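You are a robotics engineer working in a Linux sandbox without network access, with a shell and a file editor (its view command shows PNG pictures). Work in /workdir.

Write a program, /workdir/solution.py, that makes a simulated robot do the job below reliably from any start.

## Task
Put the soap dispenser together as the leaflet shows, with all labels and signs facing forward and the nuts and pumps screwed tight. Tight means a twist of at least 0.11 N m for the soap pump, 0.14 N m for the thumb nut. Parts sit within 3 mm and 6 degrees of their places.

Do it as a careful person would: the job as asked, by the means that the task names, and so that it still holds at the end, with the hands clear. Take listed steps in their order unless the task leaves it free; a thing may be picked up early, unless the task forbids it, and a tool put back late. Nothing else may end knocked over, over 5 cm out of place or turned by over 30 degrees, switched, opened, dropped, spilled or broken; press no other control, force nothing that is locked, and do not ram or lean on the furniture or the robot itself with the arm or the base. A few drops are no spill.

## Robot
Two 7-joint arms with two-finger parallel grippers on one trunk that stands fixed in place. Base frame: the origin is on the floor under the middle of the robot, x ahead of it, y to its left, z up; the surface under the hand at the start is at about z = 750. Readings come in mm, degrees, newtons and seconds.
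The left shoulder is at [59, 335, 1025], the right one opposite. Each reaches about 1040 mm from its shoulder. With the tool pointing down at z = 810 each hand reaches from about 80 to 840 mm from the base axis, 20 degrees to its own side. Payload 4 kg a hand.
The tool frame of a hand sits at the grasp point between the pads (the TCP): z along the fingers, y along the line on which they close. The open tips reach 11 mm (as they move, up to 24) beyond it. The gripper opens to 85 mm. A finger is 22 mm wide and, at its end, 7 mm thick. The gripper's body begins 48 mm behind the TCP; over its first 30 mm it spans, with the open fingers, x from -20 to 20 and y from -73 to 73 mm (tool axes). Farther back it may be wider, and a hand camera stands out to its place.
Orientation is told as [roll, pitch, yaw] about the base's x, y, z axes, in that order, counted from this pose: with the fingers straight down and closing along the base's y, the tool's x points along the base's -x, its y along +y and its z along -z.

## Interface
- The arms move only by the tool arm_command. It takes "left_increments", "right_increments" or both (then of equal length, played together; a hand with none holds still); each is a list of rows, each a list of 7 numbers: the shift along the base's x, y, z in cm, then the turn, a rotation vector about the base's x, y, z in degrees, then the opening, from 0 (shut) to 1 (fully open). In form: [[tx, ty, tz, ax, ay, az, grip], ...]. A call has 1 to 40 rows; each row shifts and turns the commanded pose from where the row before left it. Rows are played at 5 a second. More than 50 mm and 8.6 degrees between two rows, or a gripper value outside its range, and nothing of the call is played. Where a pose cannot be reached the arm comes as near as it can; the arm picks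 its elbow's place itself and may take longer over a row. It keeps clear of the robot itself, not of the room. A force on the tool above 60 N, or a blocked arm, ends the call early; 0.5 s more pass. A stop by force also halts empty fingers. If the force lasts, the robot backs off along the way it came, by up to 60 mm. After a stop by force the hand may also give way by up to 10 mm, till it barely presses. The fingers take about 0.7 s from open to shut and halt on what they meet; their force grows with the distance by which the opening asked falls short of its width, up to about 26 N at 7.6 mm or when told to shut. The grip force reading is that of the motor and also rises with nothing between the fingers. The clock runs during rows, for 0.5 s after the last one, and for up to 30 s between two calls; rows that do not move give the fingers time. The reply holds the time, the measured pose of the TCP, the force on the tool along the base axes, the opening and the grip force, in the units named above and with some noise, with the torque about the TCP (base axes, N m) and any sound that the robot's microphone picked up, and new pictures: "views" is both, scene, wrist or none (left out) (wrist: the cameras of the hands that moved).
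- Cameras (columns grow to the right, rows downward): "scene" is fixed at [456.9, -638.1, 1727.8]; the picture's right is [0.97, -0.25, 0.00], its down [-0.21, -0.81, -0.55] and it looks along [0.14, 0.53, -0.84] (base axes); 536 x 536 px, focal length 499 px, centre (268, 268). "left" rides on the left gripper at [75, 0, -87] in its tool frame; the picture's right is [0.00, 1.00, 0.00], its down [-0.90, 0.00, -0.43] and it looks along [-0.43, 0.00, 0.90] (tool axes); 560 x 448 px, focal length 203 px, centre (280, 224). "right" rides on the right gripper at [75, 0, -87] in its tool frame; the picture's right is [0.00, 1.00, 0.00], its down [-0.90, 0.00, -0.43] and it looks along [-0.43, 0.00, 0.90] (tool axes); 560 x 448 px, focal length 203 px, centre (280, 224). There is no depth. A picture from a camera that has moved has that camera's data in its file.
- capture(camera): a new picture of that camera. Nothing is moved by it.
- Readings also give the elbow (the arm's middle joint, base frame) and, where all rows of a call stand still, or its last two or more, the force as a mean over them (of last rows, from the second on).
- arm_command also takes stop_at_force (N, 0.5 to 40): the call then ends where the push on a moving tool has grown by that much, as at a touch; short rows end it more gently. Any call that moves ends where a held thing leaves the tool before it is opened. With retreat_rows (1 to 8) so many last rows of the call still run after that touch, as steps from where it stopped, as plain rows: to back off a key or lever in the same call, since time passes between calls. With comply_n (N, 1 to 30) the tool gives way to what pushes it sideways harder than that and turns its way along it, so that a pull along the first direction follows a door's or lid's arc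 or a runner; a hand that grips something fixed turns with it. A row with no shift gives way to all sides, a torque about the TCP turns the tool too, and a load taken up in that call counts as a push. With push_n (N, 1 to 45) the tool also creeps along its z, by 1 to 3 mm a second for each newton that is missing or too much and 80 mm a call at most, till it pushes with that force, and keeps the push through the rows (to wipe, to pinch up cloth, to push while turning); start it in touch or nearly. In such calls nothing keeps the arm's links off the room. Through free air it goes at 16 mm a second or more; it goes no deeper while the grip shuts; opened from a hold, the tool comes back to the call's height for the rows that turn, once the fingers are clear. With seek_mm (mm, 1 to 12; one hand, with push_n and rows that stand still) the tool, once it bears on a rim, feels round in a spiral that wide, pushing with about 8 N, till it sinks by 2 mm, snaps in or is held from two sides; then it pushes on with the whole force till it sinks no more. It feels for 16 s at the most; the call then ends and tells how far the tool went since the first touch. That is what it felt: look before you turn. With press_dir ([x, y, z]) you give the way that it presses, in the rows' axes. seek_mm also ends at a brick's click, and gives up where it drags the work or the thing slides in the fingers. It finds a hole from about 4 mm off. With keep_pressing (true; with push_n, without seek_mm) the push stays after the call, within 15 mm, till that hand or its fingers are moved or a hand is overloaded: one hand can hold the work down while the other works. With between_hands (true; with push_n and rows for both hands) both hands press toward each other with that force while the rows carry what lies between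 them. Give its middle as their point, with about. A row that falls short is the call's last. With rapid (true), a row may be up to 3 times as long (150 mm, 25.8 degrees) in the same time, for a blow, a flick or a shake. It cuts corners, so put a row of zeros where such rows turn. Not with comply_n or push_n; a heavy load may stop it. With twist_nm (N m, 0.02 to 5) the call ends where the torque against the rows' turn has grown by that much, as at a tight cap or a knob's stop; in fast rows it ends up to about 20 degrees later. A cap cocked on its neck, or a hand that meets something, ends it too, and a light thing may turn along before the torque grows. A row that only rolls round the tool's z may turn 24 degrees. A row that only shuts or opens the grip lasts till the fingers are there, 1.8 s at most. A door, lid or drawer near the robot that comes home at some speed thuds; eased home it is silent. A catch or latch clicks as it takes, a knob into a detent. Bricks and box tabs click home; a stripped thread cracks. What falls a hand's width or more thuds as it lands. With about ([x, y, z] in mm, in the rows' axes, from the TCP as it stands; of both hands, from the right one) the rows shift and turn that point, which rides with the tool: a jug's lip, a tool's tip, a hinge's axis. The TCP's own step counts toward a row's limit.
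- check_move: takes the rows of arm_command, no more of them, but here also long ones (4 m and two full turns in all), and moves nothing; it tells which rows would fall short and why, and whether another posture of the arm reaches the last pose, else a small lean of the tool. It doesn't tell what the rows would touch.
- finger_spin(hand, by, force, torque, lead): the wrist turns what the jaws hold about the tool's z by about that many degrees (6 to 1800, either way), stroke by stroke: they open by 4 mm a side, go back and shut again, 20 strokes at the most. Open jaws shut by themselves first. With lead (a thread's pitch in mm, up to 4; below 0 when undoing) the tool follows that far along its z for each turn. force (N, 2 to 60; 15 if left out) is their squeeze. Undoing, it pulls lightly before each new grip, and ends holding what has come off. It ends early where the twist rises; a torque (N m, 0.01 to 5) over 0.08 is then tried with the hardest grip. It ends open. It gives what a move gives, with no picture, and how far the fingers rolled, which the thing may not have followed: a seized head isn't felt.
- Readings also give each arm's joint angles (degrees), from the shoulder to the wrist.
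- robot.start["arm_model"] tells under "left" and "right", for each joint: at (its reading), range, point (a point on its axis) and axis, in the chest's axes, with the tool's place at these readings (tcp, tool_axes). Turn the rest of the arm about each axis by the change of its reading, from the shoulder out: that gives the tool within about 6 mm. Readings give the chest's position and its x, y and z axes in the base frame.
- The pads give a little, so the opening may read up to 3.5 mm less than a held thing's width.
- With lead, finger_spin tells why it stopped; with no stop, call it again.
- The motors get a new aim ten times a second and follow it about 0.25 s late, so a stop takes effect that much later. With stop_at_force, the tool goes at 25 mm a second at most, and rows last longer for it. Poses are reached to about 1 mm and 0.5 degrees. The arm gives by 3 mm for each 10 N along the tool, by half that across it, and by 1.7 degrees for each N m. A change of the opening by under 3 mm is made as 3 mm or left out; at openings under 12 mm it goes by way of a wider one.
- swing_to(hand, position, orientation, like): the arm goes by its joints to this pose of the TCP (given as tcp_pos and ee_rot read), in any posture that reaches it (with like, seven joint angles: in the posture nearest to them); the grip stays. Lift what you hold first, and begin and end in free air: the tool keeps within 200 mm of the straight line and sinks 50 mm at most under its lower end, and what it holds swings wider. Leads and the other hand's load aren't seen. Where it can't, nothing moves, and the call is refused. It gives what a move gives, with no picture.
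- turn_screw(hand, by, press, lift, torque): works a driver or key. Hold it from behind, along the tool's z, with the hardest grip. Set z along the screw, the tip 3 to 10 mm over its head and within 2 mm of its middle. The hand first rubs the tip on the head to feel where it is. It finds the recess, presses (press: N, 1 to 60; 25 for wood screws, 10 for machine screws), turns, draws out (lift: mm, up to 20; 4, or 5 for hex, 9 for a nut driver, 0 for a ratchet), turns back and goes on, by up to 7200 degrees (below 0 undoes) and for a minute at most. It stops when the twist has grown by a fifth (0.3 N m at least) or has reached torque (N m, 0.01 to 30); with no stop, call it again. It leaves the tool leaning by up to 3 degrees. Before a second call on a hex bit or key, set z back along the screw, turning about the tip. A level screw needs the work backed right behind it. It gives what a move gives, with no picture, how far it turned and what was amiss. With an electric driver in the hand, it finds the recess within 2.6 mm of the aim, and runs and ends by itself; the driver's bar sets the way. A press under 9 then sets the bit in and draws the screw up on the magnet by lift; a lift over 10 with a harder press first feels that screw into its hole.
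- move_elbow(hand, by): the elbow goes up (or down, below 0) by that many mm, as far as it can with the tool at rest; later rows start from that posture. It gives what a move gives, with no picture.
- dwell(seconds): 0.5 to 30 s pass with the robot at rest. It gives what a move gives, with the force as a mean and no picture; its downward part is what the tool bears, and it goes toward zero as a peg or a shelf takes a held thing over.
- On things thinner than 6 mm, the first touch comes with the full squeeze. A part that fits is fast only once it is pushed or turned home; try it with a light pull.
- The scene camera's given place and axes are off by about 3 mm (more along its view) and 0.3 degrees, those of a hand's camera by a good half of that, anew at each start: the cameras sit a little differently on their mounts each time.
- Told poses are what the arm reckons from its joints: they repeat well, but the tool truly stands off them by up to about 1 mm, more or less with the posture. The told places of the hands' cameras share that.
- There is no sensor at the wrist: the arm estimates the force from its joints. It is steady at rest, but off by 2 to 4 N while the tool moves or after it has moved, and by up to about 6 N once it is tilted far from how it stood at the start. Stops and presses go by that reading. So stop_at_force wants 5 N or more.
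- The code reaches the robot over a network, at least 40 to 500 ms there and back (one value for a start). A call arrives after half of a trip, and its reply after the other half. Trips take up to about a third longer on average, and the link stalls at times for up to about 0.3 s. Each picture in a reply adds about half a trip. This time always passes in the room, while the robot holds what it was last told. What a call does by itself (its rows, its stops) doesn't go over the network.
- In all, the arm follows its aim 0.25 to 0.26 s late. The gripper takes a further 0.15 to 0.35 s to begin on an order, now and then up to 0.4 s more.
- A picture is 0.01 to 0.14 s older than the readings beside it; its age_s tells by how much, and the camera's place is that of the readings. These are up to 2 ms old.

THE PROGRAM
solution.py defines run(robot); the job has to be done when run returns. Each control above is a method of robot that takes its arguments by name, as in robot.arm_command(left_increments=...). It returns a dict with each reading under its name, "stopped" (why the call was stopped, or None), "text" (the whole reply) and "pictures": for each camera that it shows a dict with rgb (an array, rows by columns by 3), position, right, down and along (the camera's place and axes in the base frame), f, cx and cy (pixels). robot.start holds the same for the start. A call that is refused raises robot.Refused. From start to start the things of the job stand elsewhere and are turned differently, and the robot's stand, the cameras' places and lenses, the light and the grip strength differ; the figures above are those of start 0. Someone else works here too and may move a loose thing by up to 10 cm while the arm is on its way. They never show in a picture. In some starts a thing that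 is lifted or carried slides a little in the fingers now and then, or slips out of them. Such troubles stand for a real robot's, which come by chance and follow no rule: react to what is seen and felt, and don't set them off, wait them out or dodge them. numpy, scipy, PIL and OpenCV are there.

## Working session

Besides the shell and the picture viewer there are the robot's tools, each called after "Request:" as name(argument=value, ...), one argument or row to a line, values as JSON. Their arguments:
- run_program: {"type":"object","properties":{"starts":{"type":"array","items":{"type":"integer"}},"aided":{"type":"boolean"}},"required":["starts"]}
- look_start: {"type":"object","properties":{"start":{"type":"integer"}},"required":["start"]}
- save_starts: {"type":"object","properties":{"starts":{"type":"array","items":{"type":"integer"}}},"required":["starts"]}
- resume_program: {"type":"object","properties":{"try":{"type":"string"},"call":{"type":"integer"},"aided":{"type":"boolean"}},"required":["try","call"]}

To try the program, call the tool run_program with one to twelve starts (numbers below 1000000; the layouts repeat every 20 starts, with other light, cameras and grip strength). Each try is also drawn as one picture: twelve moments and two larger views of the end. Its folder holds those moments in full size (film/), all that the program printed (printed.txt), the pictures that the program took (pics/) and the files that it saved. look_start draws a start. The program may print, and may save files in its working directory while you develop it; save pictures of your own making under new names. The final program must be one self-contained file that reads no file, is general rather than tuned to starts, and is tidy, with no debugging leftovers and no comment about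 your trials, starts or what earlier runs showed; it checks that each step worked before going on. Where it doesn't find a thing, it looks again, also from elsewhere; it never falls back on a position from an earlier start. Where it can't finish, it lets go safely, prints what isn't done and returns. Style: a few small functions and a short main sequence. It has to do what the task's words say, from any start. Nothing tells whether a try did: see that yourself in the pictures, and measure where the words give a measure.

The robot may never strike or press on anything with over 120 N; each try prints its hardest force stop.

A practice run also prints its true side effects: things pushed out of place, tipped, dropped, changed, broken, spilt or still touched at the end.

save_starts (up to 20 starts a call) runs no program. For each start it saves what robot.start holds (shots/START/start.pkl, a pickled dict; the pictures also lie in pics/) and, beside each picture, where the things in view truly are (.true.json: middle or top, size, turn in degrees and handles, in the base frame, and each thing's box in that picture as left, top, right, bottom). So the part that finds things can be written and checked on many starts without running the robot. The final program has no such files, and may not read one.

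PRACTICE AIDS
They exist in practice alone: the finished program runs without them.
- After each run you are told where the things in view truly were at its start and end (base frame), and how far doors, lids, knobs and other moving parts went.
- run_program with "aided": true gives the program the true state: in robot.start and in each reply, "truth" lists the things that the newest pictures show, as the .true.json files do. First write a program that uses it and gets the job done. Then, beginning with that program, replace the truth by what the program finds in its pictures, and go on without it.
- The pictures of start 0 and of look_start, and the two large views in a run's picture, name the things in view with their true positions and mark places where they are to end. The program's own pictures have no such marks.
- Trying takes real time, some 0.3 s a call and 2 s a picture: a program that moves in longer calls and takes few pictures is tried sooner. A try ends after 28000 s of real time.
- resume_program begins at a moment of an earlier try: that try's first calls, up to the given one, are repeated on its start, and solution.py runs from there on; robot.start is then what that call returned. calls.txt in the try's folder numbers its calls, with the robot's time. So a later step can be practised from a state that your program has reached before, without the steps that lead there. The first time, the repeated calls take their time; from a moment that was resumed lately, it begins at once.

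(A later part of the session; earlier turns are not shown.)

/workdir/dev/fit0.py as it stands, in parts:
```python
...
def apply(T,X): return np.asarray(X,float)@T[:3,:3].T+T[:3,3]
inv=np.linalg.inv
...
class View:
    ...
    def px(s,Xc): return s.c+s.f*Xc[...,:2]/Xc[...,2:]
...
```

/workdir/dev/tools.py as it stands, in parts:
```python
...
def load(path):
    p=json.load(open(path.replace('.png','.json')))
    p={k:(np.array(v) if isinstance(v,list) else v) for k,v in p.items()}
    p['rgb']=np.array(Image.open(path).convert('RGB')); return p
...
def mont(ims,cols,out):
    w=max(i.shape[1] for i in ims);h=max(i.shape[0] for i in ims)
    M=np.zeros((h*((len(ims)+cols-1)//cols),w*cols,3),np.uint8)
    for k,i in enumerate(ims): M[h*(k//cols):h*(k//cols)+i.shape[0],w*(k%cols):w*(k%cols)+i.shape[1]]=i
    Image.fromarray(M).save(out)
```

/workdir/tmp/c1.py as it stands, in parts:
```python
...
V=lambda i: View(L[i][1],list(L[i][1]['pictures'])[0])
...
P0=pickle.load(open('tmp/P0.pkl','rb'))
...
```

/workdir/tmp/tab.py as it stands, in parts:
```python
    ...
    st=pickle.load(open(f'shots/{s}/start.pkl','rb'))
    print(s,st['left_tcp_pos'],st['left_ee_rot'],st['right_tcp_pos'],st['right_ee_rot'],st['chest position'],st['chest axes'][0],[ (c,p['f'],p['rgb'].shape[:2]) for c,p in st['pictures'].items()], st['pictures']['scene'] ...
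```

```bash
cd /workdir && sed -e "s/'truth': .*//" runs/013_start0/printed.txt | cut -c1-1500
```

```text
{'at': [-48.83, 21.12, -87.41, 89.86, 21.14, 89.07, 141.25], 'range': [[-175.0, 175.0], [-126.0, 126.0], [-175.0, 175.0], [2.0, 145.0], [-175.0, 175.0], [-117.0, 117.0], [-175.0, 175.0]], 'point': [[60.0, -330.0, -128.4], [56.0, -333.5, 0.0], [101.1, -394.8, 196.3], [147.3, -447.2, 394.8], [306.2, -312.2, 394.2], [388.8, -245.8, 392.7], [389.0, -245.6, 225.2]], 'axis': [[0.0, 0.0, 1.0], [0.7527, 0.6583, 0.0], [-0.2372, 0.2712, -0.9328], [-0.5794, 0.7312, 0.3599], [-0.7803, -0.6252, 0.014], [-0.6253, 0.7804, -0.0008], [-0.0022, -0.0007, 1.0]], 'slides': [False, False, False, False, False, False, False], 'tcp': [389.3, -245.5, 83.2], 'tool_axes': [[-1.0, 0.0008, -0.0022], [0.0008, 1.0, 0.0007], [0.0022, 0.0007, -1.0]]}
[-98.6, 22.2, -110.0, 89.9, 21.0, 97.4, 170.0] [23.0, 479.9, 1416.9]
go 6.7 [500.1, -99.7, 978.7] [0.1, 0.0, -89.9] [-0.9, 1.4, 1.9] [-0.34, -0.23, -0.01] 43.4 [296.0, -324.1, 1373.0] [329.6, 419.7, 1150.4]
zero 7.5 [500.0, -100.0, 979.1] [0.2, 0.0, -89.9] [-0.8, 1.6, 2.2] [-0.35, -0.21, -0.04] 43.4 [295.9, -324.9, 1372.9] [329.6, 419.7, 1150.4]
zero 8.3 [500.0, -100.0, 979.1] [0.2, 0.0, -89.9] [-0.8, 1.6, 2.1] [-0.36, -0.21, -0.04] 43.4 [295.9, -324.9, 1372.9] [329.6, 419.7, 1150.4]
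zero 9.1 [500.0, -100.0, 979.1] [0.2, 0.0, -89.9] [-0.8, 1.6, 2.1] [-0.36, -0.2, -0.04] 43.4 [295.9, -324.9, 1372.9] [329.6, 419.7, 1150.4]
zero 9.9 [500.0, -100.0, 979.1] [0.2, 0.0, -89.9] [-0.8, 1.6, 2.2] [-0.35, -0.22, -0.05] 43.4 [295.9, -324.9, 1372.9] [329.6, 419.7, 1150.4]
zero 10.7 [500.0, -100.0, 979.1] [0.2, 0.0, -89.9] [-0.8, 1.6, 2.2] [-0.35, -0.21, -0.04] 43.4 [295.9, -324.9, 1372.9] [329.6, 419.7, 1150.4]
x+.3 11.5 [500.0, -100.0, 979.1] [0.2, 0.0, -89.9] [-0.8, 1.6, 2.2] [-0.36, -0.21, -0.04] 43.4 [295.9, -324.9, 1372.9] [329.6, 419.7, 1150.4]
x+.3 12.3 [500.0, -100.0, 979.1] [0.2, 0.0, -89.9] [-0.8, 1.6, 2.2] [-0.36, -0.22, -0.04] 43.4 [295.9, -324.9, 1372.9] [329.6, 419.7, 1150.4]
x+.3 13.2 [501.0, -100.4, 979.2] [0.2, 0.0, -89.9] [-1.3, 1.3, 1.6] [-0.31, -0.26, -0.06] 43.5 [295.9, -324.9, 1372.9] [329.6, 419.7, 1150.4]
x+.3 13.9 [500.5, -100.1, 979.4] [0.2, 0.0, -89.9] [-1.4, 1.7, 1.9] [-0.37, -0.24, -0.04] 43.5 [295.9, -324.0, 1373.0] [329.6, 419.7, 1150.4]
x+.3 14.8 [501.7, -100.5, 979.5] [0.2, 0.0, -89.9] [-2.2, 2.1, 1.3] [-0.41, -0.41, -0.05] 43.6 [297.2, -323.9, 1373.1] [329.6, 419.7, 1150.4]
rz+.2 15.6 [501.6, -100.5, 979.5] [0.2, 0.0, -89.9] [-2.2, 2.1, 1.3] [-0.41, -0.4, -0.04] 43.6 [297.2, -323.9, 1373.1] [329.6, 419.7, 1150.4]
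rz+.2 16.4 [501.6, -100.5, 979.5] [0.2, 0.0, -89.9] [-2.2, 2.1, 1.3] [-0.41, -0.41, -0.04] 43.6 [297.2, -323.9, 1373.1] [329.6, 419.7, 1150.4]
rz+.2 17.2 [501.6, -100.5, 979.6] [0.2, 0.0, -89.4] [-2.0, 2.0, 1.1] [-0.41, -0.35, -0.03] 44.0 [297.1, -325.1, 1372.9] [329.6, 419.7, 1150.4]
rz+.2 18.0 [501.5, -100.5, 979.4] [0.2, 0.0, -89.4] [-2.0, 2.0, 1.2] [-0.41, -0.34, -0.02] 44.0 [297.1, -325.1, 1372.9] [329.6, 419.7, 1150.4]
z-10 18.8 [501.6, -100.0, 969.4] [0.2, 0.0, -89.3] [-1.0, 1.5, 2.4] [-0.29, -0.16, -0.07] 43.6 [300.0, -323.9, 1370.0] [329.6, 419.7, 1150.4]
z-10 19.6 [500.6, -99.9, 959.2] [0.2, 0.0, -89.3] [-1.0, 1.5, 1.9] [-0.34, -0.2, -0.04] 43.2 [303.1, -322.9, 1369.0] [329.6, 419.7, 1150.4]
z-10 20.4 [501.2, -99.8, 949.4] [0.2, 0.0, -89.4] [-0.4, 0.6, 2.6] [-0.23, -0.06, -0.2] 42.8 [306.0, -323.0, 1366.1] [329.6, 419.7, 1150.4]
z-10 21.2 [501.1, -99.7, 939.4] [0.2, 0.0, -89.3] [-0.7, 1.8, 2.5] [-0.36, -0.08, -0.05] 42.5 [309.9, -322.0, 1364.0] [329.6, 419.7, 1150.4]
z+10 wait 22.6 [500.5, -100.1, 949.4] [0.2, 0.0, -89.4] [-0.6, 2.4, 0.5] [-0.38, -0.09, -0.14] 42.9 [306.0, -322.9, 1365.8] [329.6, 419.7, 1150.4]
z+10 wait 24.0 [501.4, -100.1, 958.8] [0.2, 0.0, -89.4] [0.2, 1.6, 1.3] [-0.39, 0.19, -0.09] 43.3 [303.1, -323.1, 1369.0] [329.6, 419.7, 1150.4]
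z+10 wait 25.4 [501.6, -99.9, 969.5] [0.2, 0.0, -89.4] [-0.1, 1.1, 0.4] [-0.24, 0.1, -0.11] 43.8 [299.1, -323.2, 1371.0] [329.6, 419.7, 1150.4]
z+10 wait 26.9 [501.3, -99.9, 979.4] [0.2, 0.0, -89.4] [0.2, 0.6, 0.1] [-0.11, 0.13, -0.19] 44.2 [296.0, -324.2, 1372.9] [329.6, 419.7, 1150.4]
z-10 guard 27.9 [501.5, -100.0, 969.2] [0.2, 0.0, -89.4] [0.1, 1.0, 2.4] [-0.26, 0.08, -0.12] 43.1 [301.8, -326.2, 1368.9] [329.6, 419.7, 1150.4]
z-10 guard 28.9 [501.3, -99.7, 959.0] [0.2, 0.0, -89.4] [-0.4, 1.2, 2.3] [-0.2, -0.03, 0.07] 42.7 [304.9, -325.0, 1367.0] [329.6, 419.7, 1150.4]
z-10 guard 29.9 [501.3, -99.6, 949.2] [0.2, 0.0, -89.4] [0.2, 0.9, 1.9] [-0.2, -0.02, -0.01] 42.3 [308.1, -325.0, 1365.0] [329.6, 419.7, 1150.4]
go 30.9 [500.4, -100.6, 980.3] [-0.3, 0.1, -89.8] [0.0, 1.5, 0.6] [-0.24, 0.03, -0.18] 43.6 [298.0, -326.1, 1371.7] [329.6, 419.8, 1150.4]
go 31.9 [499.3, -100.3, 980.1] [0.2, 0.0, -89.8] [-0.3, 2.1, 1.7] [-0.42, -0.07, -0.04] 43.2 [295.9, -326.1, 1373.1] [329.6, 419.7, 1150.4]
go 32.9 [500.4, -99.4, 980.2] [0.1, 0.0, -90.4] [-0.5, 1.9, 2.8] [-0.39, -0.13, -0.01] 42.7 [297.1, -325.1, 1373.0] [329.6, 419.7, 1150.4]
go 33.9 [500.0, -99.6, 980.1] [-0.3, 0.1, -89.8] [-0.5, 2.3, 2.7] [-0.42, -0.08, -0.06] 43.5 [299.0, -325.8, 1371.1] [329.6, 419.7, 1150.4]
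[[0, 0, 0, 0, 0, -200, 1]] {'stopped': None, 'text': 'every row is in reach', 'every row is in reach': '', 
[[0, 0, 0, 0, 0, 200, 1]] {'stopped': None, 'text': 'right hand would fall short: row 1 (row 1: joint 6, 7 at its end (1 is at the shoulder); short by 1.0 mm and 32.0 degrees; another posture of the arm reaches the last pose)', 'right hand would fall short': 'row 1 (row 1: joint 6, 7 at its end (1 is at the shoulder); short by 1.0 mm and 32.0 degrees; another posture of the arm reaches the last pose)', 
[[0, 0, 0, 0, 0, -100, 1], [0, 0, 0, 0, 0, -100, 1], [0, 0, 0, 0, 0, -100, 1]] {'stopped': None, 'text': 'right hand would fall short: row 3 (row 3: joint 6, 7 at its end (1 is at the shoulder); short by 1.0 mm and 7.0 degrees; another posture of the arm reaches the last pose)', 'right hand would fall short': 'row 3 (row 3: joint 6, 7 at its end (1 is at the shoulder); short by 1.0 mm and 7.0 degrees; another posture of the arm reaches the last pose)', 
[[0, 0, 0, 0, 0, 100, 1], [0, 0, 0, 0, 0, 100, 1]] {'stopped': None, 'text': 'right hand would fall short: row 2 (row 2: joint 6, 7 at its end (1 is at the shoulder); short by 1.0 mm and 32.0 degrees; another posture of the arm reaches the last pose)', 'right hand would fall short': 'row 2 (row 2: joint 6, 7 at its end (1 is at the shoulder); short by 1.0 mm and 32.0 degrees; another posture of the arm reaches the last pose)', 
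[[30, 0, 10, 0, 0, 0, 1]] {'stopped': None, 'text': 'right hand would fall short: row 1 (row 1: joint 4 at its end (1 is at the shoulder); short by 129.0 mm and 0.0 degrees; no clear posture reaches the last pose from here)', 'right hand would fall short': 'row 1 (row 1: joint 4 at its end (1 is at the shoulder); short by 129.0 mm and 0.0 degrees; no clear posture reaches the last pose from here)', 
[[0, 40, 0, 0, 0, 0, 1]] {'stopped': None, 'text': 'right hand would fall short: row 1 (row 1: joint 4 at its end (1 is at the shoulder); short by 101.0 mm and 0.0 degrees; no clear posture reaches the last pose from here; it does with the tool turned by [21.0, -21.0, 0.0] degrees about the base axes)', 'right hand would fall short': 'row 1 (row 1: joint 4 at its end (1 is at the shoulder); short by 101.0 mm and 0.0 degrees; no clear posture reaches the last pose from here; it does with the tool turned by [21.0, -21.0, 0.0] degrees about the base axes)', 
[[-17, 52, 17, 0, 0, 0, 1]] {'stopped': None, 'text': 'right hand would fall short: row 1 (row 1: joint 4, 6 at its end (1 is at the shoulder); short by 227.0 mm and 1.0 degrees; no clear posture reaches the last pose from here)', 'right hand would fall short': 'row 1 (row 1: joint 4, 6 at its end (1 is at the shoulder); short by 227.0 mm and 1.0 degrees; no clear posture reaches the last pose from here)', 
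after checks 35.3 [500.0, -99.7, 980.1] [-0.3, 0.1, -89.8] [-0.6, 2.2, 2.7] [-0.41, -0.08, -0.06] 43.5 [297.8, -325.9, 1371.9] [329.6, 419.7, 1150.4]
```

```bash
cd /workdir && cat tmp/c1.py tmp/c2.py tmp/c4.py; python3 - <<'EOF'
import pickle,json
print(pickle.load(open('tmp/P0.pkl','rb')))
for s in (1,3,10,19):
    for c in ('scene','left','right'):
        for t in json.load(open(f'shots/{s}/pics/000_{c}.true.json'))['things']:
            if 'leaflet' in t['name']: print(s,t)
EOF
```

```text
import sys; sys.path.insert(0,'dev')
from fit0 import *
import functools
np.set_printoptions(precision=2,suppress=True,linewidth=150)
L=pickle.load(open('runs/005_start0/log.pkl','rb'))
V=lambda i: View(L[i][1],list(L[i][1]['pictures'])[0])
@functools.lru_cache(8)
def stand(items):
    P=dict(items); s=Shape()
    s.box((0,0,P['b']/2),(P['hx'],P['hy'],P['b']/2),1.5)
    for k in(-1,0,1):
        x=k*P['pitch']
        for y,ox,oy,h,ix,iy in((P['py'],P['po'],P['po'],P['ph'],P['pi'],P['pi']),(P['sy'],P['sox'],P['soy'],P['sh'],P['six'],P['siy'])):
            s.rect(x,y,P['b'],ox,oy); s.rect(x,y,h,ox,oy); s.rect(x,y,P['b'],ix,iy)
            s.rect(x,y,h-(P['pc'] if y>0 else P['sc']),ix,iy)
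            c=(P['pc'] if y>0 else P['sc'])
            for u in(-1,1):
                s.box((x+u*(ox+ix)/2,y,h/2-c/2),((ox-ix)/2,oy,h/2-c/2),edges=False); s.box((x,y+u*(oy+iy)/2,h/2-c/2),(ox,(oy-iy)/2,h/2-c/2),edges=False)
                s.box((x+u*(ox-.6),y,h/2),(.6,oy,h/2),edges=False); s.box((x,y+u*(oy-.6),h/2),(ox,.6,h/2),edges=False)
    for k in(-1,1):
        s.cyl(k*P['qx'],P['qy'],P['b'],P['qh'],P['qr']); s.cyl(k*P['qx'],P['qy'],P['qh'],P['th'],P['tr'],(0,1))
    return s.done()
D=dict(b=10,hx=145,hy=50,pitch=70,py=16,po=28,ph=31,pi=24.9,sy=-34.5,sox=30,soy=6.3,sh=18,six=27,siy=3,pc=3,sc=2.5,qx=125,qy=16,qh=117,qr=6,th=135,tr=3)
P0=pickle.load(open('tmp/P0.pkl','rb'))
NOM=frame([75,0,-87],Rotation.from_euler('xyz',[-25.55,0,90],degrees=True).as_matrix())
vs=[V(i) for i in [4,5,6,7,8,9,10,11,12,13,14,15]]
if __name__=='__main__':
  for mode in 'ABC':
    x0=dict(x=540.7,y=-49.3,z=750,a=-131,**D); sig=dict(z=.01)
    mount0('right',x0,sig)
    for k in x0:
        if k.startswith('right'): x0[k]=P0[k]
    def build(P,v):
        C=v.T if mode=='A' else v.tool@NOM
        if mode=='C': C=frame(v.tool[:3,3]+v.T[:3,:3]@NOM[:3,:3].T@NOM[:3,3],v.T[:3,:3])
        return C@mount(P,v.cam),[(stand(tuple((k,P[k]) for k in D)),frame([P['x'],P['y'],P['z']],Rz(P['a'])),True),(hand(v.gap),v.tool,False)]
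    P,obs=calib(vs,build,x0,sig,iters=(2.5,2,2,1.5,1.5,1.5))
    out=[]
    for v in vs:
        x1={};s1={}; mount0('d',x1,s1)
        def b2(Q,v):
            C,b=build(P,v); return C,[(b[0][0],b[0][1]@frame([Q['dtx'],Q['dty'],Q['dtz']]),True),b[1]]
        Q,_=calib([v],b2,{k:0 for k in('dtx','dty','dtz')},{},iters=(2,1.5,1.5),verbose=False); out.append(list(Q.values()))
    print(mode,np.array(out).T,np.std(out,0))
    if mode=='A': mont([draw(vs[i],obs,3)[:300] for i in(2,1,10)],1,'tmp/a.png')
import sys; sys.path.insert(0,'dev')
from fit0 import *
L=pickle.load(open('runs/005_start0/log.pkl','rb'))
V=lambda i: View(L[i][1],list(L[i][1]['pictures'])[0])
np.set_printoptions(precision=2,suppress=True,linewidth=150)
ims=[]
for i in range(4,38):
    if not L[i][1]['pictures']: continue
    v=V(i); M=inv(v.tool)@v.T
    # inner silhouettes of the pads on one image row
    g=v.img.mean(2); row=g[272:276].mean(0); d=np.gradient(row)
    def pk(a,b,sg):
        j=a+np.argmax(sg*d[a:b]); y=sg*d[j-1:j+2]; return j+.5*(y[0]-y[2])/(y[0]-2*y[1]+y[2])
    print(i,v.cam,M[:3,3],Rotation.from_matrix(M[:3,:3]).as_euler('xyz',degrees=True),v.gap,'%.2f %.2f'%(pk(205,218,1),pk(345,358,-1)),L[i][1]['pictures'][v.cam]['age_s'])
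    if i in(4,6,8,14): ims.append(cv2.resize(v.rgb[245:335,160:400],None,fx=3,fy=3,interpolation=cv2.INTER_CUBIC))
mont(ims,2,'tmp/a.png')
import sys; sys.path.insert(0,'dev'); sys.path.insert(0,'tmp')
from c1 import *
MR=twist([-1.24,-1.87,-1.28,.3,-.02,.13])
def F(P,n,z): return frame([P[n+'x'],P[n+'y'],z],Rz(P[n+'a']))
def pump(P):
    s=Shape(); s.cyl(0,0,0,P['ch'],P['cr']); s.cyl(0,0,P['ch'],P['h0'],P['sr'],(0,0)); s.cyl(0,0,P['h0'],P['h1'],P['hr'])
    s.cyl(0,0,P['t0'],-20,P['tr'],(1,0)); s.box((0,-P['sl']/2-5,P['sz']),(P['sw'],P['sl']/2-5,P['sh'])); return s.done()
def rack(P):
    s=Shape(); s.box((0,0,4),(110,100,4)); s.box((0,P['ry'],P['rh']-P['rt']/2),(P['rx'],P['rw'],P['rt']/2))
    for k in(-1,1): s.box((k*(P['rx']-P['lt']/2),P['ry'],60),(P['lt']/2,P['rw'],52))
    return s.done()
def plate(P):
    s=Shape(); s.box((0,0,4),(P['hx'],P['hy'],4))
    for x in(-1,0,1): s.ring(x*P['p'],0,8,P['r1'])
    for x in(-1,1): s.ring(x*P['q'],0,8,P['r2'])
    return s.done()
for g in (1,2.2):
    GAM[0]=g
    x0=dict(px=720,py=-95,pa=-90,pz=770,hx=140,hy=22,p=70,q=125,r1=13.5,r2=3.8)
    vs=[V(i) for i in (25,26,27,11,12)]
    P,obs=calib(vs,lambda P,v:(v.tool@NOM@MR,[(plate(P),F(P,'p',P['pz']),True),(hand(v.gap),v.tool,False)]),x0,{},iters=(3,2,1.5,1.5))
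    x0=dict(Rx=608,Ry=-389,Ra=-90.3,ry=40,rh=118,rt=6,rx=105,rw=22,lt=6,ch=18,cr=16,h0=29,h1=46,hr=12,sr=4,t0=-98,tr=2,sl=32,sz=40,sw=4,sh=3.5,ax=648,ay=-319,aa=-90,bx=648,by=-389,ba=-90,cx=647.5,cy=-459,ca=-90)
    def build(P,v):
        p=pump(P)
        return v.tool@NOM@MR,[(rack(P),F(P,'R',750),True)]+[(p,F(P,n,868),True) for n in'abc']+[(hand(v.gap),v.tool,False)]
    vs=[V(i) for i in range(16,25)]
    P,obs=calib(vs,build,x0,{k:2 for k in x0},iters=(2.5,2,2,1.5))
    if g==1: mont([draw(vs[3],obs,3,g=.5)[::-1,::-1][:400,:900],draw(vs[5],obs,3,g=.5)[::-1,::-1][:400,:700]],2,'tmp/a.png')
{'x': np.float64(540.7821935655405), 'y': np.float64(-49.27668239901337), 'z': np.float64(750.0000356006456), 'a': np.float64(-130.9779023312147), 'pw': np.float64(11.730450223803095), 'pt': np.float64(6.060029681496008), 'pl': np.float64(37.20365327030864), 'pz': np.float64(0.3742084805468605), 'pg': np.float64(0.26961474024537374), 'b': np.float64(10.651085747027139), 'hx': np.float64(144.230653967567), 'hy': np.float64(48.97790902815839), 'pitch': np.float64(69.91920185816595), 'py': np.float64(15.804950880938481), 'po': np.float64(28.156046915271485), 'ph': np.float64(31.38947287621841), 'pi': np.float64(24.876896568664105), 'sy': np.float64(-35.654079698345946), 'sox': np.float64(28.71959155342713), 'soy': np.float64(4.4169965124228225), 'sh': np.float64(14.643192680399215), 'six': np.float64(27.975923021557715), 'siy': np.float64(2.4534846859427986), 'pc': np.float64(2.883549381349565), 'sc': np.float64(-2.1932476294143783), 'qx': np.float64(125.12935443698727), 'qy': np.float64(15.588487366471288), 'qh': np.float64(116.4043755455535), 'qr': np.float64(5.762584637174382), 'th': np.float64(133.51894256618266), 'tr': np.float64(2.7120195380753844), 'righttx': np.float64(-1.2494815487521063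), 'rightty': np.float64(-1.3046773919388301), 'righttz': np.float64(-1.543712476681842), 'rightrx': np.float64(0.30388183606412084), 'rightry': np.float64(-0.06411856984728613), 'rightrz': np.float64(0.21474775318016667), 'lefttx': np.float64(-1.6710915860374727), 'leftty': np.float64(-0.27606125367501644), 'lefttz': np.float64(2.159941138964707), 'leftrx': np.float64(0.07872335434729397), 'leftry': np.float64(-0.09645387421950118), 'leftrz': np.float64(0.13600662321008583)}
1 {'name': 'dispenser leaflet', 'centre': [808.0, -133.0, 883.0], 'size': [420.0, 193.0, 265.0], 'yaw': -95.0, 'tilt': 0, 'foot_top_z': [750.0, 1015.0], 'box': [0, 6, 193, 306]}
1 {'name': 'dispenser leaflet', 'centre': [808.0, -133.0, 883.0], 'size': [420.0, 193.0, 265.0], 'yaw': -95.0, 'tilt': 0, 'foot_top_z': [750.0, 1015.0], 'box': [42, 271, 265, 447]}
1 {'name': 'dispenser leaflet', 'centre': [808.0, -133.0, 883.0], 'size': [420.0, 193.0, 265.0], 'yaw': -95.0, 'tilt': 0, 'foot_top_z': [750.0, 1015.0], 'box': [246, 267, 482, 448]}
3 {'name': 'dispenser leaflet', 'centre': [755.0, -184.0, 883.0], 'size': [420.0, 193.0, 265.0], 'yaw': -98.0, 'tilt': 0, 'foot_top_z': [750.0, 1015.0], 'box': [324, 111, 536, 368]}
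3 {'name': 'dispenser leaflet', 'centre': [755.0, -184.0, 883.0], 'size': [420.0, 193.0, 265.0], 'yaw': -98.0, 'tilt': 0, 'foot_top_z': [750.0, 1015.0], 'box': [0, 247, 258, 434]}
3 {'name': 'dispenser leaflet', 'centre': [755.0, -184.0, 883.0], 'size': [420.0, 193.0, 265.0], 'yaw': -98.0, 'tilt': 0, 'foot_top_z': [750.0, 1015.0], 'box': [252, 228, 476, 421]}
10 {'name': 'dispenser leaflet', 'centre': [751.0, -161.0, 883.0], 'size': [420.0, 193.0, 265.0], 'yaw': -90.0, 'tilt': 0, 'foot_top_z': [750.0, 1015.0], 'box': [100, 22, 291, 214]}
10 {'name': 'dispenser leaflet', 'centre': [751.0, -161.0, 883.0], 'size': [420.0, 193.0, 265.0], 'yaw': -90.0, 'tilt': 0, 'foot_top_z': [750.0, 1015.0], 'box': [27, 245, 255, 391]}
10 {'name': 'dispenser leaflet', 'centre': [751.0, -161.0, 883.0], 'size': [420.0, 193.0, 265.0], 'yaw': -90.0, 'tilt': 0, 'foot_top_z': [750.0, 1015.0], 'box': [214, 247, 474, 426]}
19 {'name': 'dispenser leaflet', 'centre': [820.0, -76.0, 883.0], 'size': [420.0, 193.0, 265.0], 'yaw': -106.0, 'tilt': 0, 'foot_top_z': [750.0, 1015.0], 'box': [342, 87, 493, 304]}
19 {'name': 'dispenser leaflet', 'centre': [820.0, -76.0, 883.0], 'size': [420.0, 193.0, 265.0], 'yaw': -106.0, 'tilt': 0, 'foot_top_z': [750.0, 1015.0], 'box': [52, 265, 260, 433]}
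19 {'name': 'dispenser leaflet', 'centre': [820.0, -76.0, 883.0], 'size': [420.0, 193.0, 265.0], 'yaw': -106.0, 'tilt': 0, 'foot_top_z': [750.0, 1015.0], 'box': [240, 250, 469, 448]}
```

```bash
cd /workdir && cat > tmp/p1.py <<'EOF'
import sys; sys.path.insert(0,'dev'); sys.path.insert(0,'tmp')
from c1 import *
ims=[]
for i in (1,2,3,8):
    v=V(i); print(v.gap,v.cam)
    im=cv2.resize(v.rgb[215:345,150:410],None,fx=2.6,fy=2.6,interpolation=cv2.INTER_CUBIC); ims.append((255*(im/255.)**.6).astype(np.uint8))
mont(ims,2,'tmp/a.png')
EOF
python3 tmp/p1.py
```

```text
25.2 left
55.2 left
85.2 left
85.2 right
```

View /workdir/tmp/a.png

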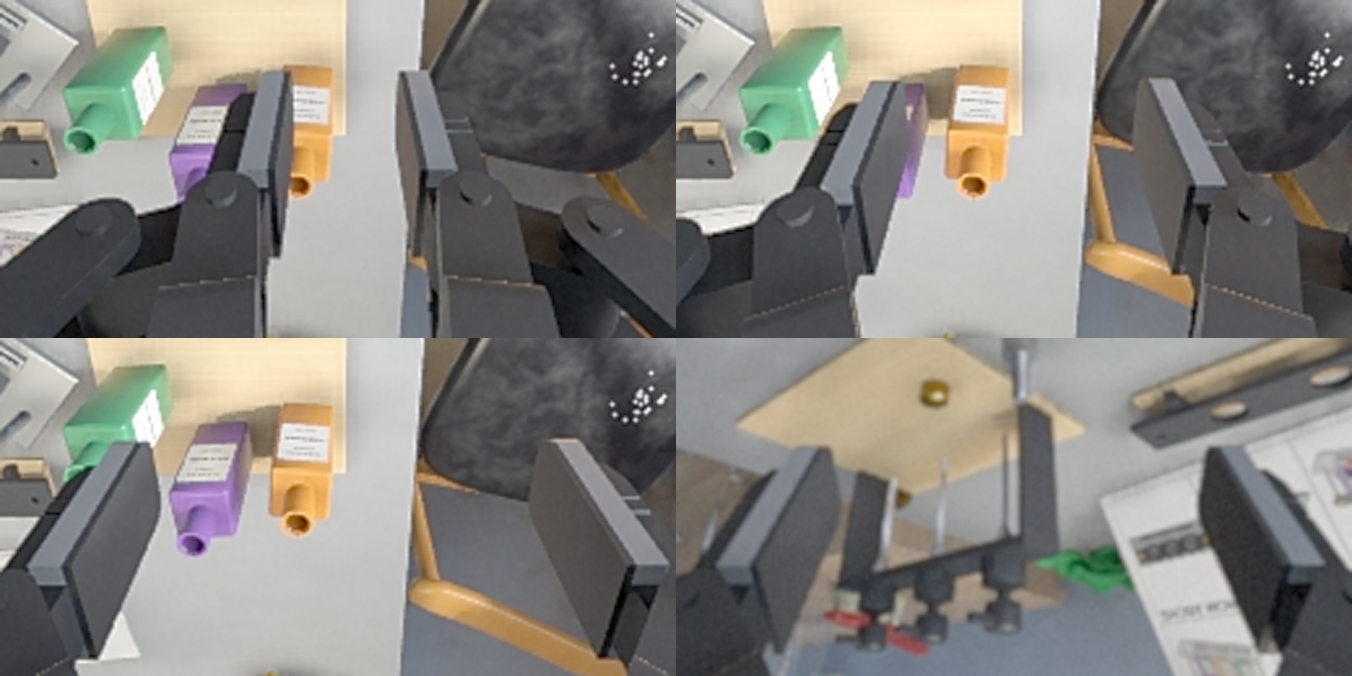

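```bash
cd /workdir && cat > tmp/p2.py <<'EOF'
import sys; sys.path.insert(0,'dev'); sys.path.insert(0,'tmp')
from c1 import *
ims=[]
def crop(v,X,mm=28,size=280):
    Xc=apply(inv(v.T),X); uv=v.px(Xc); r=mm*v.f/Xc[2]
    if Xc[2]<0 or not(10<uv[0]<550 and 10<uv[1]<440): return
    s=size/2/r; M=np.array([[s,0,size/2-uv[0]*s],[0,s,size/2-uv[1]*s]])
    im=cv2.warpAffine(v.rgb,M,(size,size),flags=cv2.INTER_CUBIC)[::-1,::-1].copy(); cv2.putText(im,'%d'%Xc[2],(3,14),0,.5,(255,0,0)); ims.append(im)
for i in (16,18,20,21,22,23,24):
    for X in ([575,-324,765],[700,-515,761]):
        v=V(i)
        if np.linalg.norm(v.T[:3,3]-X)<290: crop(v,X)
for run in ('008','009'):
    for k,(tag,r) in enumerate(pickle.load(open(f'runs/{run}_start0/log.pkl','rb'))):
        if 'right' in r['pictures'] and 'right_tcp_pos' in r:
            v=View(r,'right'); print(run,k,tag,v.gap,r['right_tcp_pos'])
            if v.gap<40: crop(v,apply(v.tool,[0,0,15]),35)
mont(ims[:20],5,'tmp/a.png')
EOF
python3 tmp/p2.py
```

```text
008 3 grip 22.0 [567.7, -324.9, 787.2]
008 4 held 22.0 [540.2, -324.1, 839.7]
008 12  42.5 [451.3, -323.7, 849.6]
008 16 held 21.5 [449.8, -324.1, 959.9]
008 17 over 21.5 [470.0, -154.3, 969.9]
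009 6 done 32.8 [469.4, -154.2, 973.8]
009 10 grip 32.0 [648.5, -318.7, 893.8]
009 11 held 32.0 [647.3, -319.8, 1028.8]
009 12 over 32.0 [556.7, -187.3, 1034.9]
```

View /workdir/tmp/a.png

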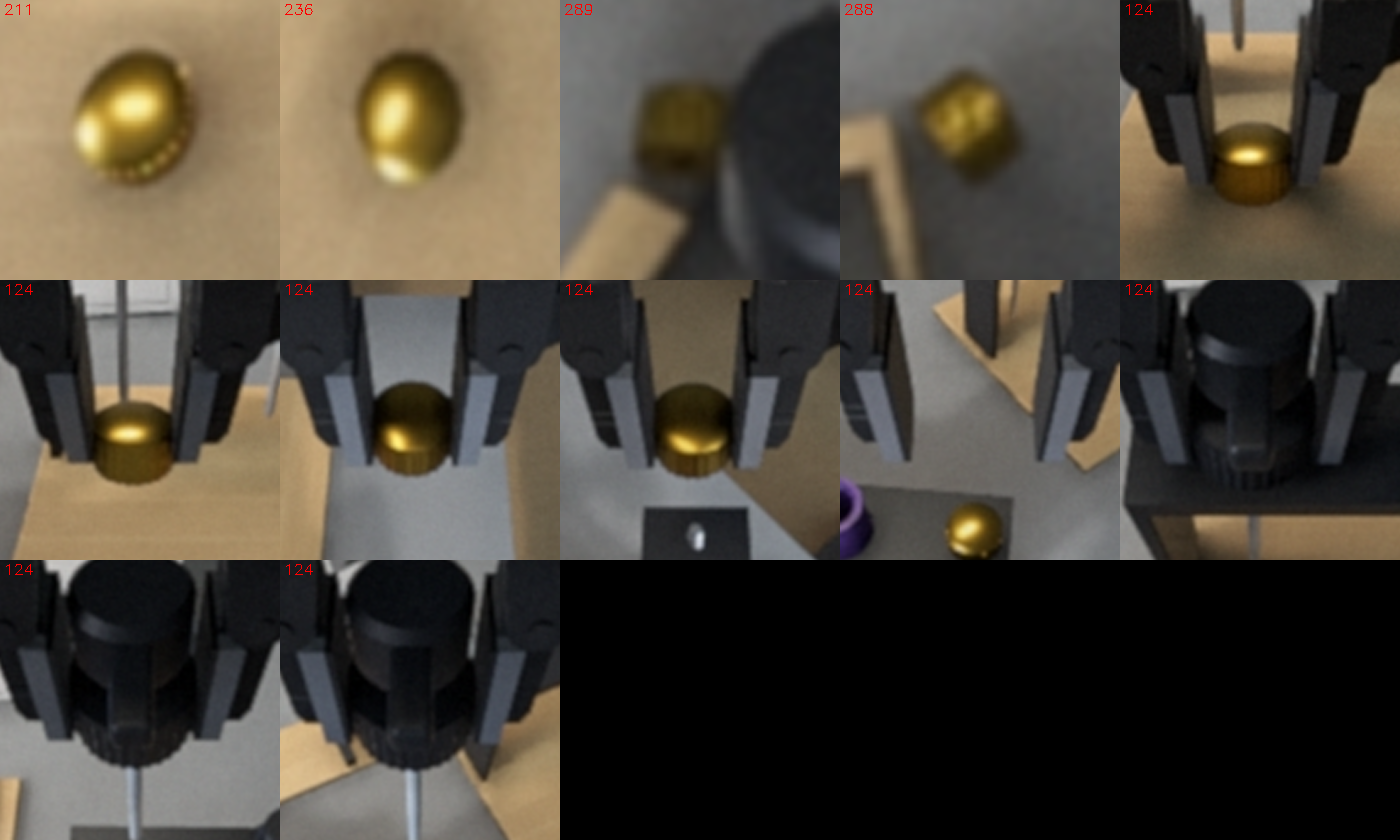

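```bash
mkdir -p /workdir/src && cd /workdir && cat > src/collect.py <<'EOF'
import numpy as np, pickle
from scipy.spatial.transform import Rotation
UP=np.array([0,0,1.])
def unit(v): return v/np.maximum(np.linalg.norm(v,axis=-1,keepdims=True),1e-9)
def frame(shift=(0,0,0),turn=(0,0,0)):
    T=np.eye(4); T[:3,3]=shift; T[:3,:3]=Rotation.from_rotvec(turn,degrees=True).as_matrix(); return T
DOWN=frame(turn=(0,180,0))
def apply(T,X): return np.asarray(X,float)@T[:3,:3].T+T[:3,3]
def between(A,B): return B[:3,3]-A[:3,3],Rotation.from_matrix(B[:3,:3]@A[:3,:3].T).as_rotvec(degrees=True)
def wrap(a): return (a+180)%360-180
def down(p,yaw): return frame(p,(0,0,yaw))@DOWN
def yaw_of(T): return np.degrees(np.arctan2(-T[0,1],T[1,1]))
class Arm:
    def __init__(s,robot,side,log):
        s.robot,s.side,s.log=robot,side,log; s.sign=1 if side=='left' else -1; s.opening=85; s.read(robot.start)
    def read(s,r):
        g=lambda n: np.array(r[f'{s.side}_{n}'])
        s.r=r; s.tool=frame(g('tcp_pos'),Rotation.from_euler('xyz',g('ee_rot'),degrees=True).as_rotvec(degrees=True))@DOWN
        s.roll=-s.sign*g('joint angles')[6]
    def posture(s,tool):
        sh=np.array([59,335*s.sign,1025.]); w=apply(tool,(0,0,-310)); L=np.linalg.norm(w-sh); u=(w-sh)/L
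        a=(421**2-314**2+L*L)/2/L; h=np.sqrt(max(421**2-a*a,0)); up=unit(UP-u*u[2])
        e=sh+a*u+h*(.94*up+.34*s.sign*np.cross(up,u)); f=unit(w-e)@tool[:3,:3]
        return np.degrees(np.arctan2(f[1],f[0])),np.degrees(np.arccos(f[2])),L
    def play(s,path,tag=None):
        rows,at=[],s.tool
        for P in path:
            d,w=between(at,P); n=int(max(np.linalg.norm(d)/48,np.linalg.norm(w)/8.4))+1
            rows+=[[*map(float,d/10/n),*map(float,w/n),s.opening/85]]*n; at=P
        rows.append([0]*6+[s.opening/85])
        for k in range(0,len(rows),40):
            kw={'views':'wrist'} if tag and k+40>=len(rows) else {}
            s.read(s.robot.arm_command(**{s.side+'_increments':rows[k:k+40]},**kw))
            if s.r['stopped'] or 'reach' in s.r['text']: print('!!',tag,s.r['stopped'],[l for l in s.r['text'].split('\n') if 'reach' in l])
        if tag:
            s.log.append((tag,s.r)); print(tag,s.side,s.tool[:3,3].round(),'yaw %.0f roll %.0f est %.0f bend %.0f L %.0f'%(yaw_of(s.tool),s.roll,*s.posture(s.tool)),s.r[s.side+'_joint angles'],s.r['time'])
    def travel(s,p,yaw,tag=None,z=985):
        B=down(p,yaw); a,b=s.tool[:3,3].copy(),np.array(p,float); a[2]=max(a[2],z); b[2]=max(b[2],z)
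        y0=yaw_of(s.tool); r=s.posture(B)[0]
        ya=wrap(y0-s.roll+180)+s.roll; yb=wrap(yaw-r+180)+r
        s.play([down(a+(b-a)*t,ya+(yb-ya)*t-180) for t in np.linspace(0,1,2+int(abs(yb-ya)/100))]+[B],tag)
    def hover(s,p,roll,tag):
        yaw=roll-s.posture(down(p,0))[0]; p=np.array(p,float)
        while s.posture(down(p,yaw))[2]>715: p[0]-=10
        s.travel(p,yaw,tag)
def run(robot):
    log=[('start',robot.start)]; L,R=Arm(robot,'left',log),Arm(robot,'right',log); rng=np.random.default_rng(int(L.tool[0,3]*10))
    seen={}
    def note(r):
        for t in r.get('truth',[]): seen[t['name'],tuple(np.round(np.array(t['centre'])/15))]=t
    def things(n):
        for _,r in log: note(r)
        return [np.array(t['centre']) for (k,_),t in seen.items() if n in k]
    R.travel((330,-430,1130),-60)
    for A in (L,R):
        k=A.sign
        for p,y in(((450,120*k,1060),90),((540,260*k,1060),180),((450,330*k,1060),270)): A.travel(p,y*k,'survey')
        c=things('stand')[0]
        for roll,g in((120,85),(0,50),(-120,20)):
            A.opening=g; A.hover((*c[:2],975),roll*k,'calib')
        A.opening=45
        if A is L:
            for c in things(' refill'): A.hover((*c[:2],975),rng.uniform(-130,30),'bottle')
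            A.opening=60; A.hover((*things('shampoo sign')[0][:2],975),rng.uniform(-130,130),'sign')
            A.travel((330,430,1130),60)
        else:
            A.opening=60; A.hover((*things('lock plate')[0][:2],975),-90,'plate')
            A.opening=45; pumps=things('soap pump'); A.hover((*pumps[0][:2],975),0,'pump')
            A.opening=40
            for c in things('thumb nut'):
                r=rng.uniform(-130,-50)
                A.hover((*c[:2],975),r,'nut')
                free=min(np.linalg.norm((c-p)[:2]) for p in pumps)>130 and c[0]<680
                low=[t for t in seen.values() if 'nut' in t['name'] and t['centre']==list(c)][0]['tilt']
                for dr in((0,90,180) if low else (0,)):
                    A.hover((*c[:2],850 if free else 945),r+dr,'nut')
    pickle.dump(log,open('log.pkl','wb'))
EOF
cp src/collect.py solution.py
```

```text
(no output)
```

Request:
run_program(
  starts=[20,22],
  aided=true,
)

```text
start 20: the program ran to its end; ended at 107 s after 26 calls; force stops 0; side effects: none; picture: runs/014_start20/film.png
truly, at the start (base frame, mm): dispenser stand middle [540.0, -50.0, 817.0], turned -131.0 degrees; shampoo refill middle [605.0, 151.0, 825.0], turned -177.0 degrees; shampoo sign middle [530.0, 220.0, 772.0], turned -90.0 degrees; conditioner refill middle [645.0, 298.0, 825.0], turned -95.0 degrees; conditioner sign middle [530.0, 148.0, 772.0], turned -90.0 degrees; body wash refill middle [665.0, 220.0, 825.0], turned -87.0 degrees; body wash sign middle [530.0, 292.0, 772.0], turned -90.0 degrees; lock plate middle [720.0, -95.0, 774.0], turned -90.0 degrees; soap pump middle [640.0, -319.0, 842.0], turned -90.0 degrees; soap pump middle [640.0, -389.0, 842.0], turned -90.0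 degrees; soap pump middle [639.0, -459.0, 842.0], turned -90.0 degrees; thumb nut middle [700.0, -515.0, 761.0], turned 26.0 degrees; thumb nut middle [575.0, -324.0, 765.0], turned 157.0 degrees; refill board middle [605.0, 220.0, 758.0], turned -90.0 degrees
truly, at the end (base frame, mm): dispenser stand middle [540.0, -50.0, 817.0], turned -131.0 degrees; shampoo refill middle [605.0, 151.0, 825.0], turned -177.0 degrees; shampoo sign middle [530.0, 220.0, 772.0], turned -90.0 degrees; conditioner refill middle [645.0, 298.0, 825.0], turned -95.0 degrees; conditioner sign middle [530.0, 148.0, 772.0], turned -90.0 degrees; body wash refill middle [665.0, 220.0, 825.0], turned -87.0 degrees; body wash sign middle [530.0, 292.0, 772.0], turned -90.0 degrees; lock plate middle [720.0, -95.0, 774.0], turned -90.0 degrees; soap pump middle [640.0, -319.0, 842.0], turned -90.0 degrees; soap pump middle [640.0, -389.0, 842.0], turned -90.0 degrees; soap pump middle [639.0, -459.0, 842.0], turned -90.0 degrees; thumb nut middle [700.0, -515.0, 761.0], turned 26.0 degrees; thumb nut middle [575.0, -324.0, 765.0], turned 157.0 degrees; pump board middle [608.0, -389.0, 809.0], turned -90.0 degrees; plate rest middle [720.0, -95.0, 760.0], turned -90.0 degrees; dispenser leaflet middle [920.0, -139.0, 883.0], turned -82.0 degrees
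522 [3.2, 11.3, 4.3, 91.1, -0.8, 77.6, -88.6] 19.7
calib left [540. -50. 974.] yaw -108 roll 112 est 120 bend 86 L 670 [36.1, 46.0, -5.6, 50.5, 4.3, 84.0, -112.4] 23.2
calib left [540. -50. 975.] yaw 132 roll 2 est 0 bend 86 L 669 [26.6, 48.8, -31.5, 50.1, 23.4, 86.0, -2.3] 28.0
calib left [540. -50. 975.] yaw 12 roll -110 est -120 bend 86 L 668 [20.5, 53.7, -52.7, 50.0, 39.9, 90.3, 109.9] 32.8
bottle left [604. 151. 976.] yaw 114 roll -33 est -35 bend 80 L 632 [2.5, 43.4, -34.1, 62.0, 22.8, 80.8, 33.2] 37.2
bottle left [646. 298. 975.] yaw 109 roll -53 est -57 bend 82 L 643 [-12.3, 45.6, -35.9, 58.3, 24.9, 82.7, 53.3] 39.6
bottle left [665. 220. 974.] yaw 106 roll -51 est -54 bend 86 L 670 [-2.0, 50.0, -34.5, 48.8, 26.0, 87.3, 51.2] 41.6
sign left [530. 220. 975.] yaw -168 roll 34 est 42 bend 71 L 549 [1.3, 28.1, -18.7, 84.5, 9.7, 68.6, -33.7] 45.4
survey right [ 450. -120. 1060.] yaw -90 roll 53 est 46 bend 82 L 563 [8.5, 20.8, -28.8, 81.0, 10.1, 80.4, 52.6] 53.4
survey right [ 540. -260. 1060.] yaw -180 roll -10 est -22 bend 85 L 596 [4.1, 24.4, -6.2, 72.8, 2.3, 82.7, -9.9] 57.3
survey right [ 449. -330. 1060.] yaw 90 roll -87 est -107 bend 80 L 522 [8.8, 11.3, 11.3, 91.4, -2.2, 77.8, -87.2] 61.0
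calib right [541. -49. 975.] yaw 103 roll -106 est -120 bend 78 L 618 [31.8, 36.7, 3.1, 67.5, -1.9, 75.8, -105.6] 64.0
calib right [540. -50. 975.] yaw -137 roll 2 est -0 bend 78 L 616 [17.6, 39.0, -24.8, 67.1, 15.7, 77.0, 2.2] 68.8
calib right [540. -50. 975.] yaw -17 roll 110 est 120 bend 78 L 616 [6.8, 45.8, -51.7, 66.5, 34.8, 82.7, 110.0] 73.6
plate right [680. -95. 976.] yaw 110 roll -92 est -96 bend 97 L 715 [19.7, 56.4, -3.9, 28.8, 3.1, 94.8, -91.8] 81.2
pump right [ 640. -318.  974.] yaw -167 roll 3 est 0 bend 80 L 635 [-9.4, 41.9, -22.1, 61.1, 14.7, 79.0, 2.9] 84.8
nut right [ 700. -515.  976.] yaw 80 roll -83 est -89 bend 97 L 716 [-15.9, 57.2, 2.7, 26.7, -2.8, 96.1, -82.6] 89.2
nut right [ 700. -515.  944.] yaw 81 roll -82 est -89 bend 91 L 704 [-15.4, 56.7, 3.0, 33.6, -2.2, 89.8, -81.5] 91.0
nut right [ 700. -515.  945.] yaw 172 roll 5 est 1 bend 91 L 705 [-18.8, 57.3, -10.3, 33.0, 8.8, 90.2, 4.8] 95.0
nut right [ 700. -515.  945.] yaw -98 roll 92 est 91 bend 92 L 706 [-21.0, 58.4, -19.7, 32.0, 16.7, 91.4, 92.4] 99.0
nut right [ 574. -324.  975.] yaw 83 roll -91 est -113 bend 74 L 577 [8.7, 31.1, 14.0, 78.1, -7.8, 71.7, -91.1] 104.9
nut right [ 575. -324.  945.] yaw 84 roll -90 est -113 bend 69 L 566 [8.8, 32.8, 13.8, 81.0, -8.0, 67.2, -90.3] 106.8

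start 22: the program ran to its end; ended at 97 s after 24 calls; force stops 0; side effects: none; picture: runs/014_start22/film.png
truly, at the start (base frame, mm): dispenser stand middle [407.0, -11.0, 817.0], turned -103.0 degrees; shampoo refill middle [484.0, 214.0, 825.0], turned 97.0 degrees; shampoo sign middle [380.0, 320.0, 772.0], turned -90.0 degrees; conditioner refill middle [495.0, 398.0, 825.0], turned -95.0 degrees; conditioner sign middle [380.0, 248.0, 772.0], turned -90.0 degrees; body wash refill middle [633.0, 275.0, 774.0], turned -18.0 degrees; body wash sign middle [380.0, 392.0, 772.0], turned -90.0 degrees; lock plate middle [549.0, -5.0, 774.0], turned -96.0 degrees; soap pump middle [508.0, -251.0, 842.0], turned -92.0 degrees; soap pump middle [506.0, -321.0, 842.0], turned -92.0 degrees; soap pump middle [504.0, -391.0, 842.0], turned -92.0 degrees; thumb nut middle [305.0, -388.0, 757.0], turned -42.0 degrees; thumb nut middle [565.0, -267.0, 765.0], turned -156.0 degrees; refill board middle [455.0, 320.0, 758.0], turned -90.0 degrees; plate rest middle [549.0, -5.0, 760.0], turned -96.0 degrees; pump board middle [474.0, -320.0, 809.0], turned -92.0 degrees
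truly, at the end (base frame, mm): dispenser stand middle [407.0, -11.0, 817.0], turned -103.0 degrees; shampoo refill middle [484.0, 214.0, 825.0], turned 97.0 degrees; shampoo sign middle [380.0, 320.0, 772.0], turned -90.0 degrees; conditioner refill middle [495.0, 398.0, 825.0], turned -95.0 degrees; conditioner sign middle [380.0, 248.0, 772.0], turned -90.0 degrees; body wash refill middle [633.0, 275.0, 774.0], turned -18.0 degrees; body wash sign middle [380.0, 392.0, 772.0], turned -90.0 degrees; lock plate middle [549.0, -5.0, 774.0], turned -96.0 degrees; soap pump middle [508.0, -251.0, 842.0], turned -92.0 degrees; soap pump middle [506.0, -321.0, 842.0], turned -92.0 degrees; soap pump middle [504.0, -391.0, 842.0], turned -92.0 degrees; thumb nut middle [305.0, -388.0, 757.0], turned -42.0 degrees; thumb nut middle [565.0, -267.0, 765.0], turned -156.0 degrees; pump board middle [474.0, -320.0, 809.0], turned -92.0 degrees; plate rest middle [549.0, -5.0, 760.0], turned -96.0 degrees; dispenser leaflet middle [769.0, -12.0, 883.0], turned -74.0 degrees
L 565 [17.8, 19.5, -15.2, 80.8, 5.1, 80.5, 57.0] 6.7
survey left [ 540.  261. 1060.] yaw 180 roll 6 est 22 bend 85 L 596 [11.7, 24.2, 5.9, 73.0, -2.5, 82.9, -5.9] 10.6
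survey left [ 451.  330. 1060.] yaw -90 roll 85 est 107 bend 80 L 523 [18.1, 11.7, 22.9, 91.4, -4.6, 78.1, -84.7] 14.6
calib left [406. -11. 975.] yaw -121 roll 101 est 120 bend 71 L 555 [48.6, 27.3, 6.6, 84.2, -3.4, 68.7, -101.0] 17.9
calib left [406. -12. 975.] yaw 119 roll -7 est 0 bend 72 L 555 [31.5, 29.1, -20.5, 83.4, 10.6, 69.4, 7.2] 22.8
calib left [406. -12. 975.] yaw -0 roll -113 est -119 bend 72 L 556 [16.2, 36.0, -49.2, 82.5, 27.6, 74.2, 112.7] 27.7
bottle left [485. 215. 975.] yaw 77 roll -76 est -70 bend 68 L 513 [-6.5, 24.8, -31.0, 92.5, 13.4, 66.3, 75.7] 31.4
bottle left [495. 398. 974.] yaw 130 roll -53 est -40 bend 68 L 512 [-19.8, 22.7, -15.4, 92.7, 6.4, 65.6, 52.8] 34.6
bottle left [633. 274. 976.] yaw 127 roll -41 est -35 bend 80 L 634 [-1.9, 40.7, -15.4, 61.7, 10.1, 78.9, 41.2] 37.1
sign left [380. 321. 975.] yaw -99 roll 81 est 104 bend 63 L 414 [9.9, 6.6, 9.7, 113.7, -1.4, 60.1, -80.7] 42.0
survey right [ 450. -120. 1060.] yaw -90 roll 54 est 47 bend 82 L 565 [12.1, 20.4, -23.7, 80.7, 8.2, 80.7, 54.3] 51.7
survey right [ 541. -261. 1061.] yaw 180 roll -8 est -22 bend 85 L 598 [6.8, 24.5, -1.6, 72.4, 0.4, 83.1, -8.5] 55.6
survey right [ 449. -330. 1060.] yaw 90 roll -87 est -107 bend 80 L 520 [12.5, 11.1, 15.4, 91.8, -2.7, 77.4, -86.6] 59.6
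calib right [407. -10. 975.] yaw 119 roll -104 est -120 bend 71 L 543 [41.9, 25.7, -1.0, 86.7, 0.7, 67.7, -104.0] 62.7
calib right [407. -11. 975.] yaw -121 roll 5 est -0 bend 71 L 542 [25.1, 28.3, -27.4, 86.1, 13.9, 69.1, 4.7] 67.6
calib right [407. -12. 975.] yaw -1 roll 109 est 120 bend 71 L 542 [9.2, 37.2, -57.7, 85.5, 32.2, 75.1, 109.2] 72.6
plate right [550.  -6. 975.] yaw 135 roll -79 est -90 bend 82 L 646 [33.0, 41.4, -0.8, 58.7, 0.6, 79.9, -79.0] 79.8
pump right [ 508. -251.  976.] yaw -152 roll 12 est 0 bend 69 L 527 [-1.4, 24.6, -16.2, 89.7, 6.9, 66.9, 11.5] 83.3
nut right [ 304. -388.  974.] yaw 69 roll -98 est -121 bend 62 L 362 [-5.9, -2.6, 7.2, 123.5, 0.5, 59.3, -97.6] 88.7
nut right [ 305. -387.  850.] yaw 84 roll -78 est -120 bend 35 L 286 [-6.7, 13.5, 7.7, 137.3, -3.4, 29.6, -78.5] 91.2
nut right [ 566. -267.  975.] yaw 144 roll -46 est -58 bend 73 L 573 [2.9, 30.6, -6.6, 78.9, 3.6, 70.6, -45.7] 94.9
nut right [ 564. -267.  945.] yaw 145 roll -45 est -58 bend 69 L 560 [3.0, 32.1, -6.5, 82.0, 3.7, 66.3, -45.0] 96.9
```

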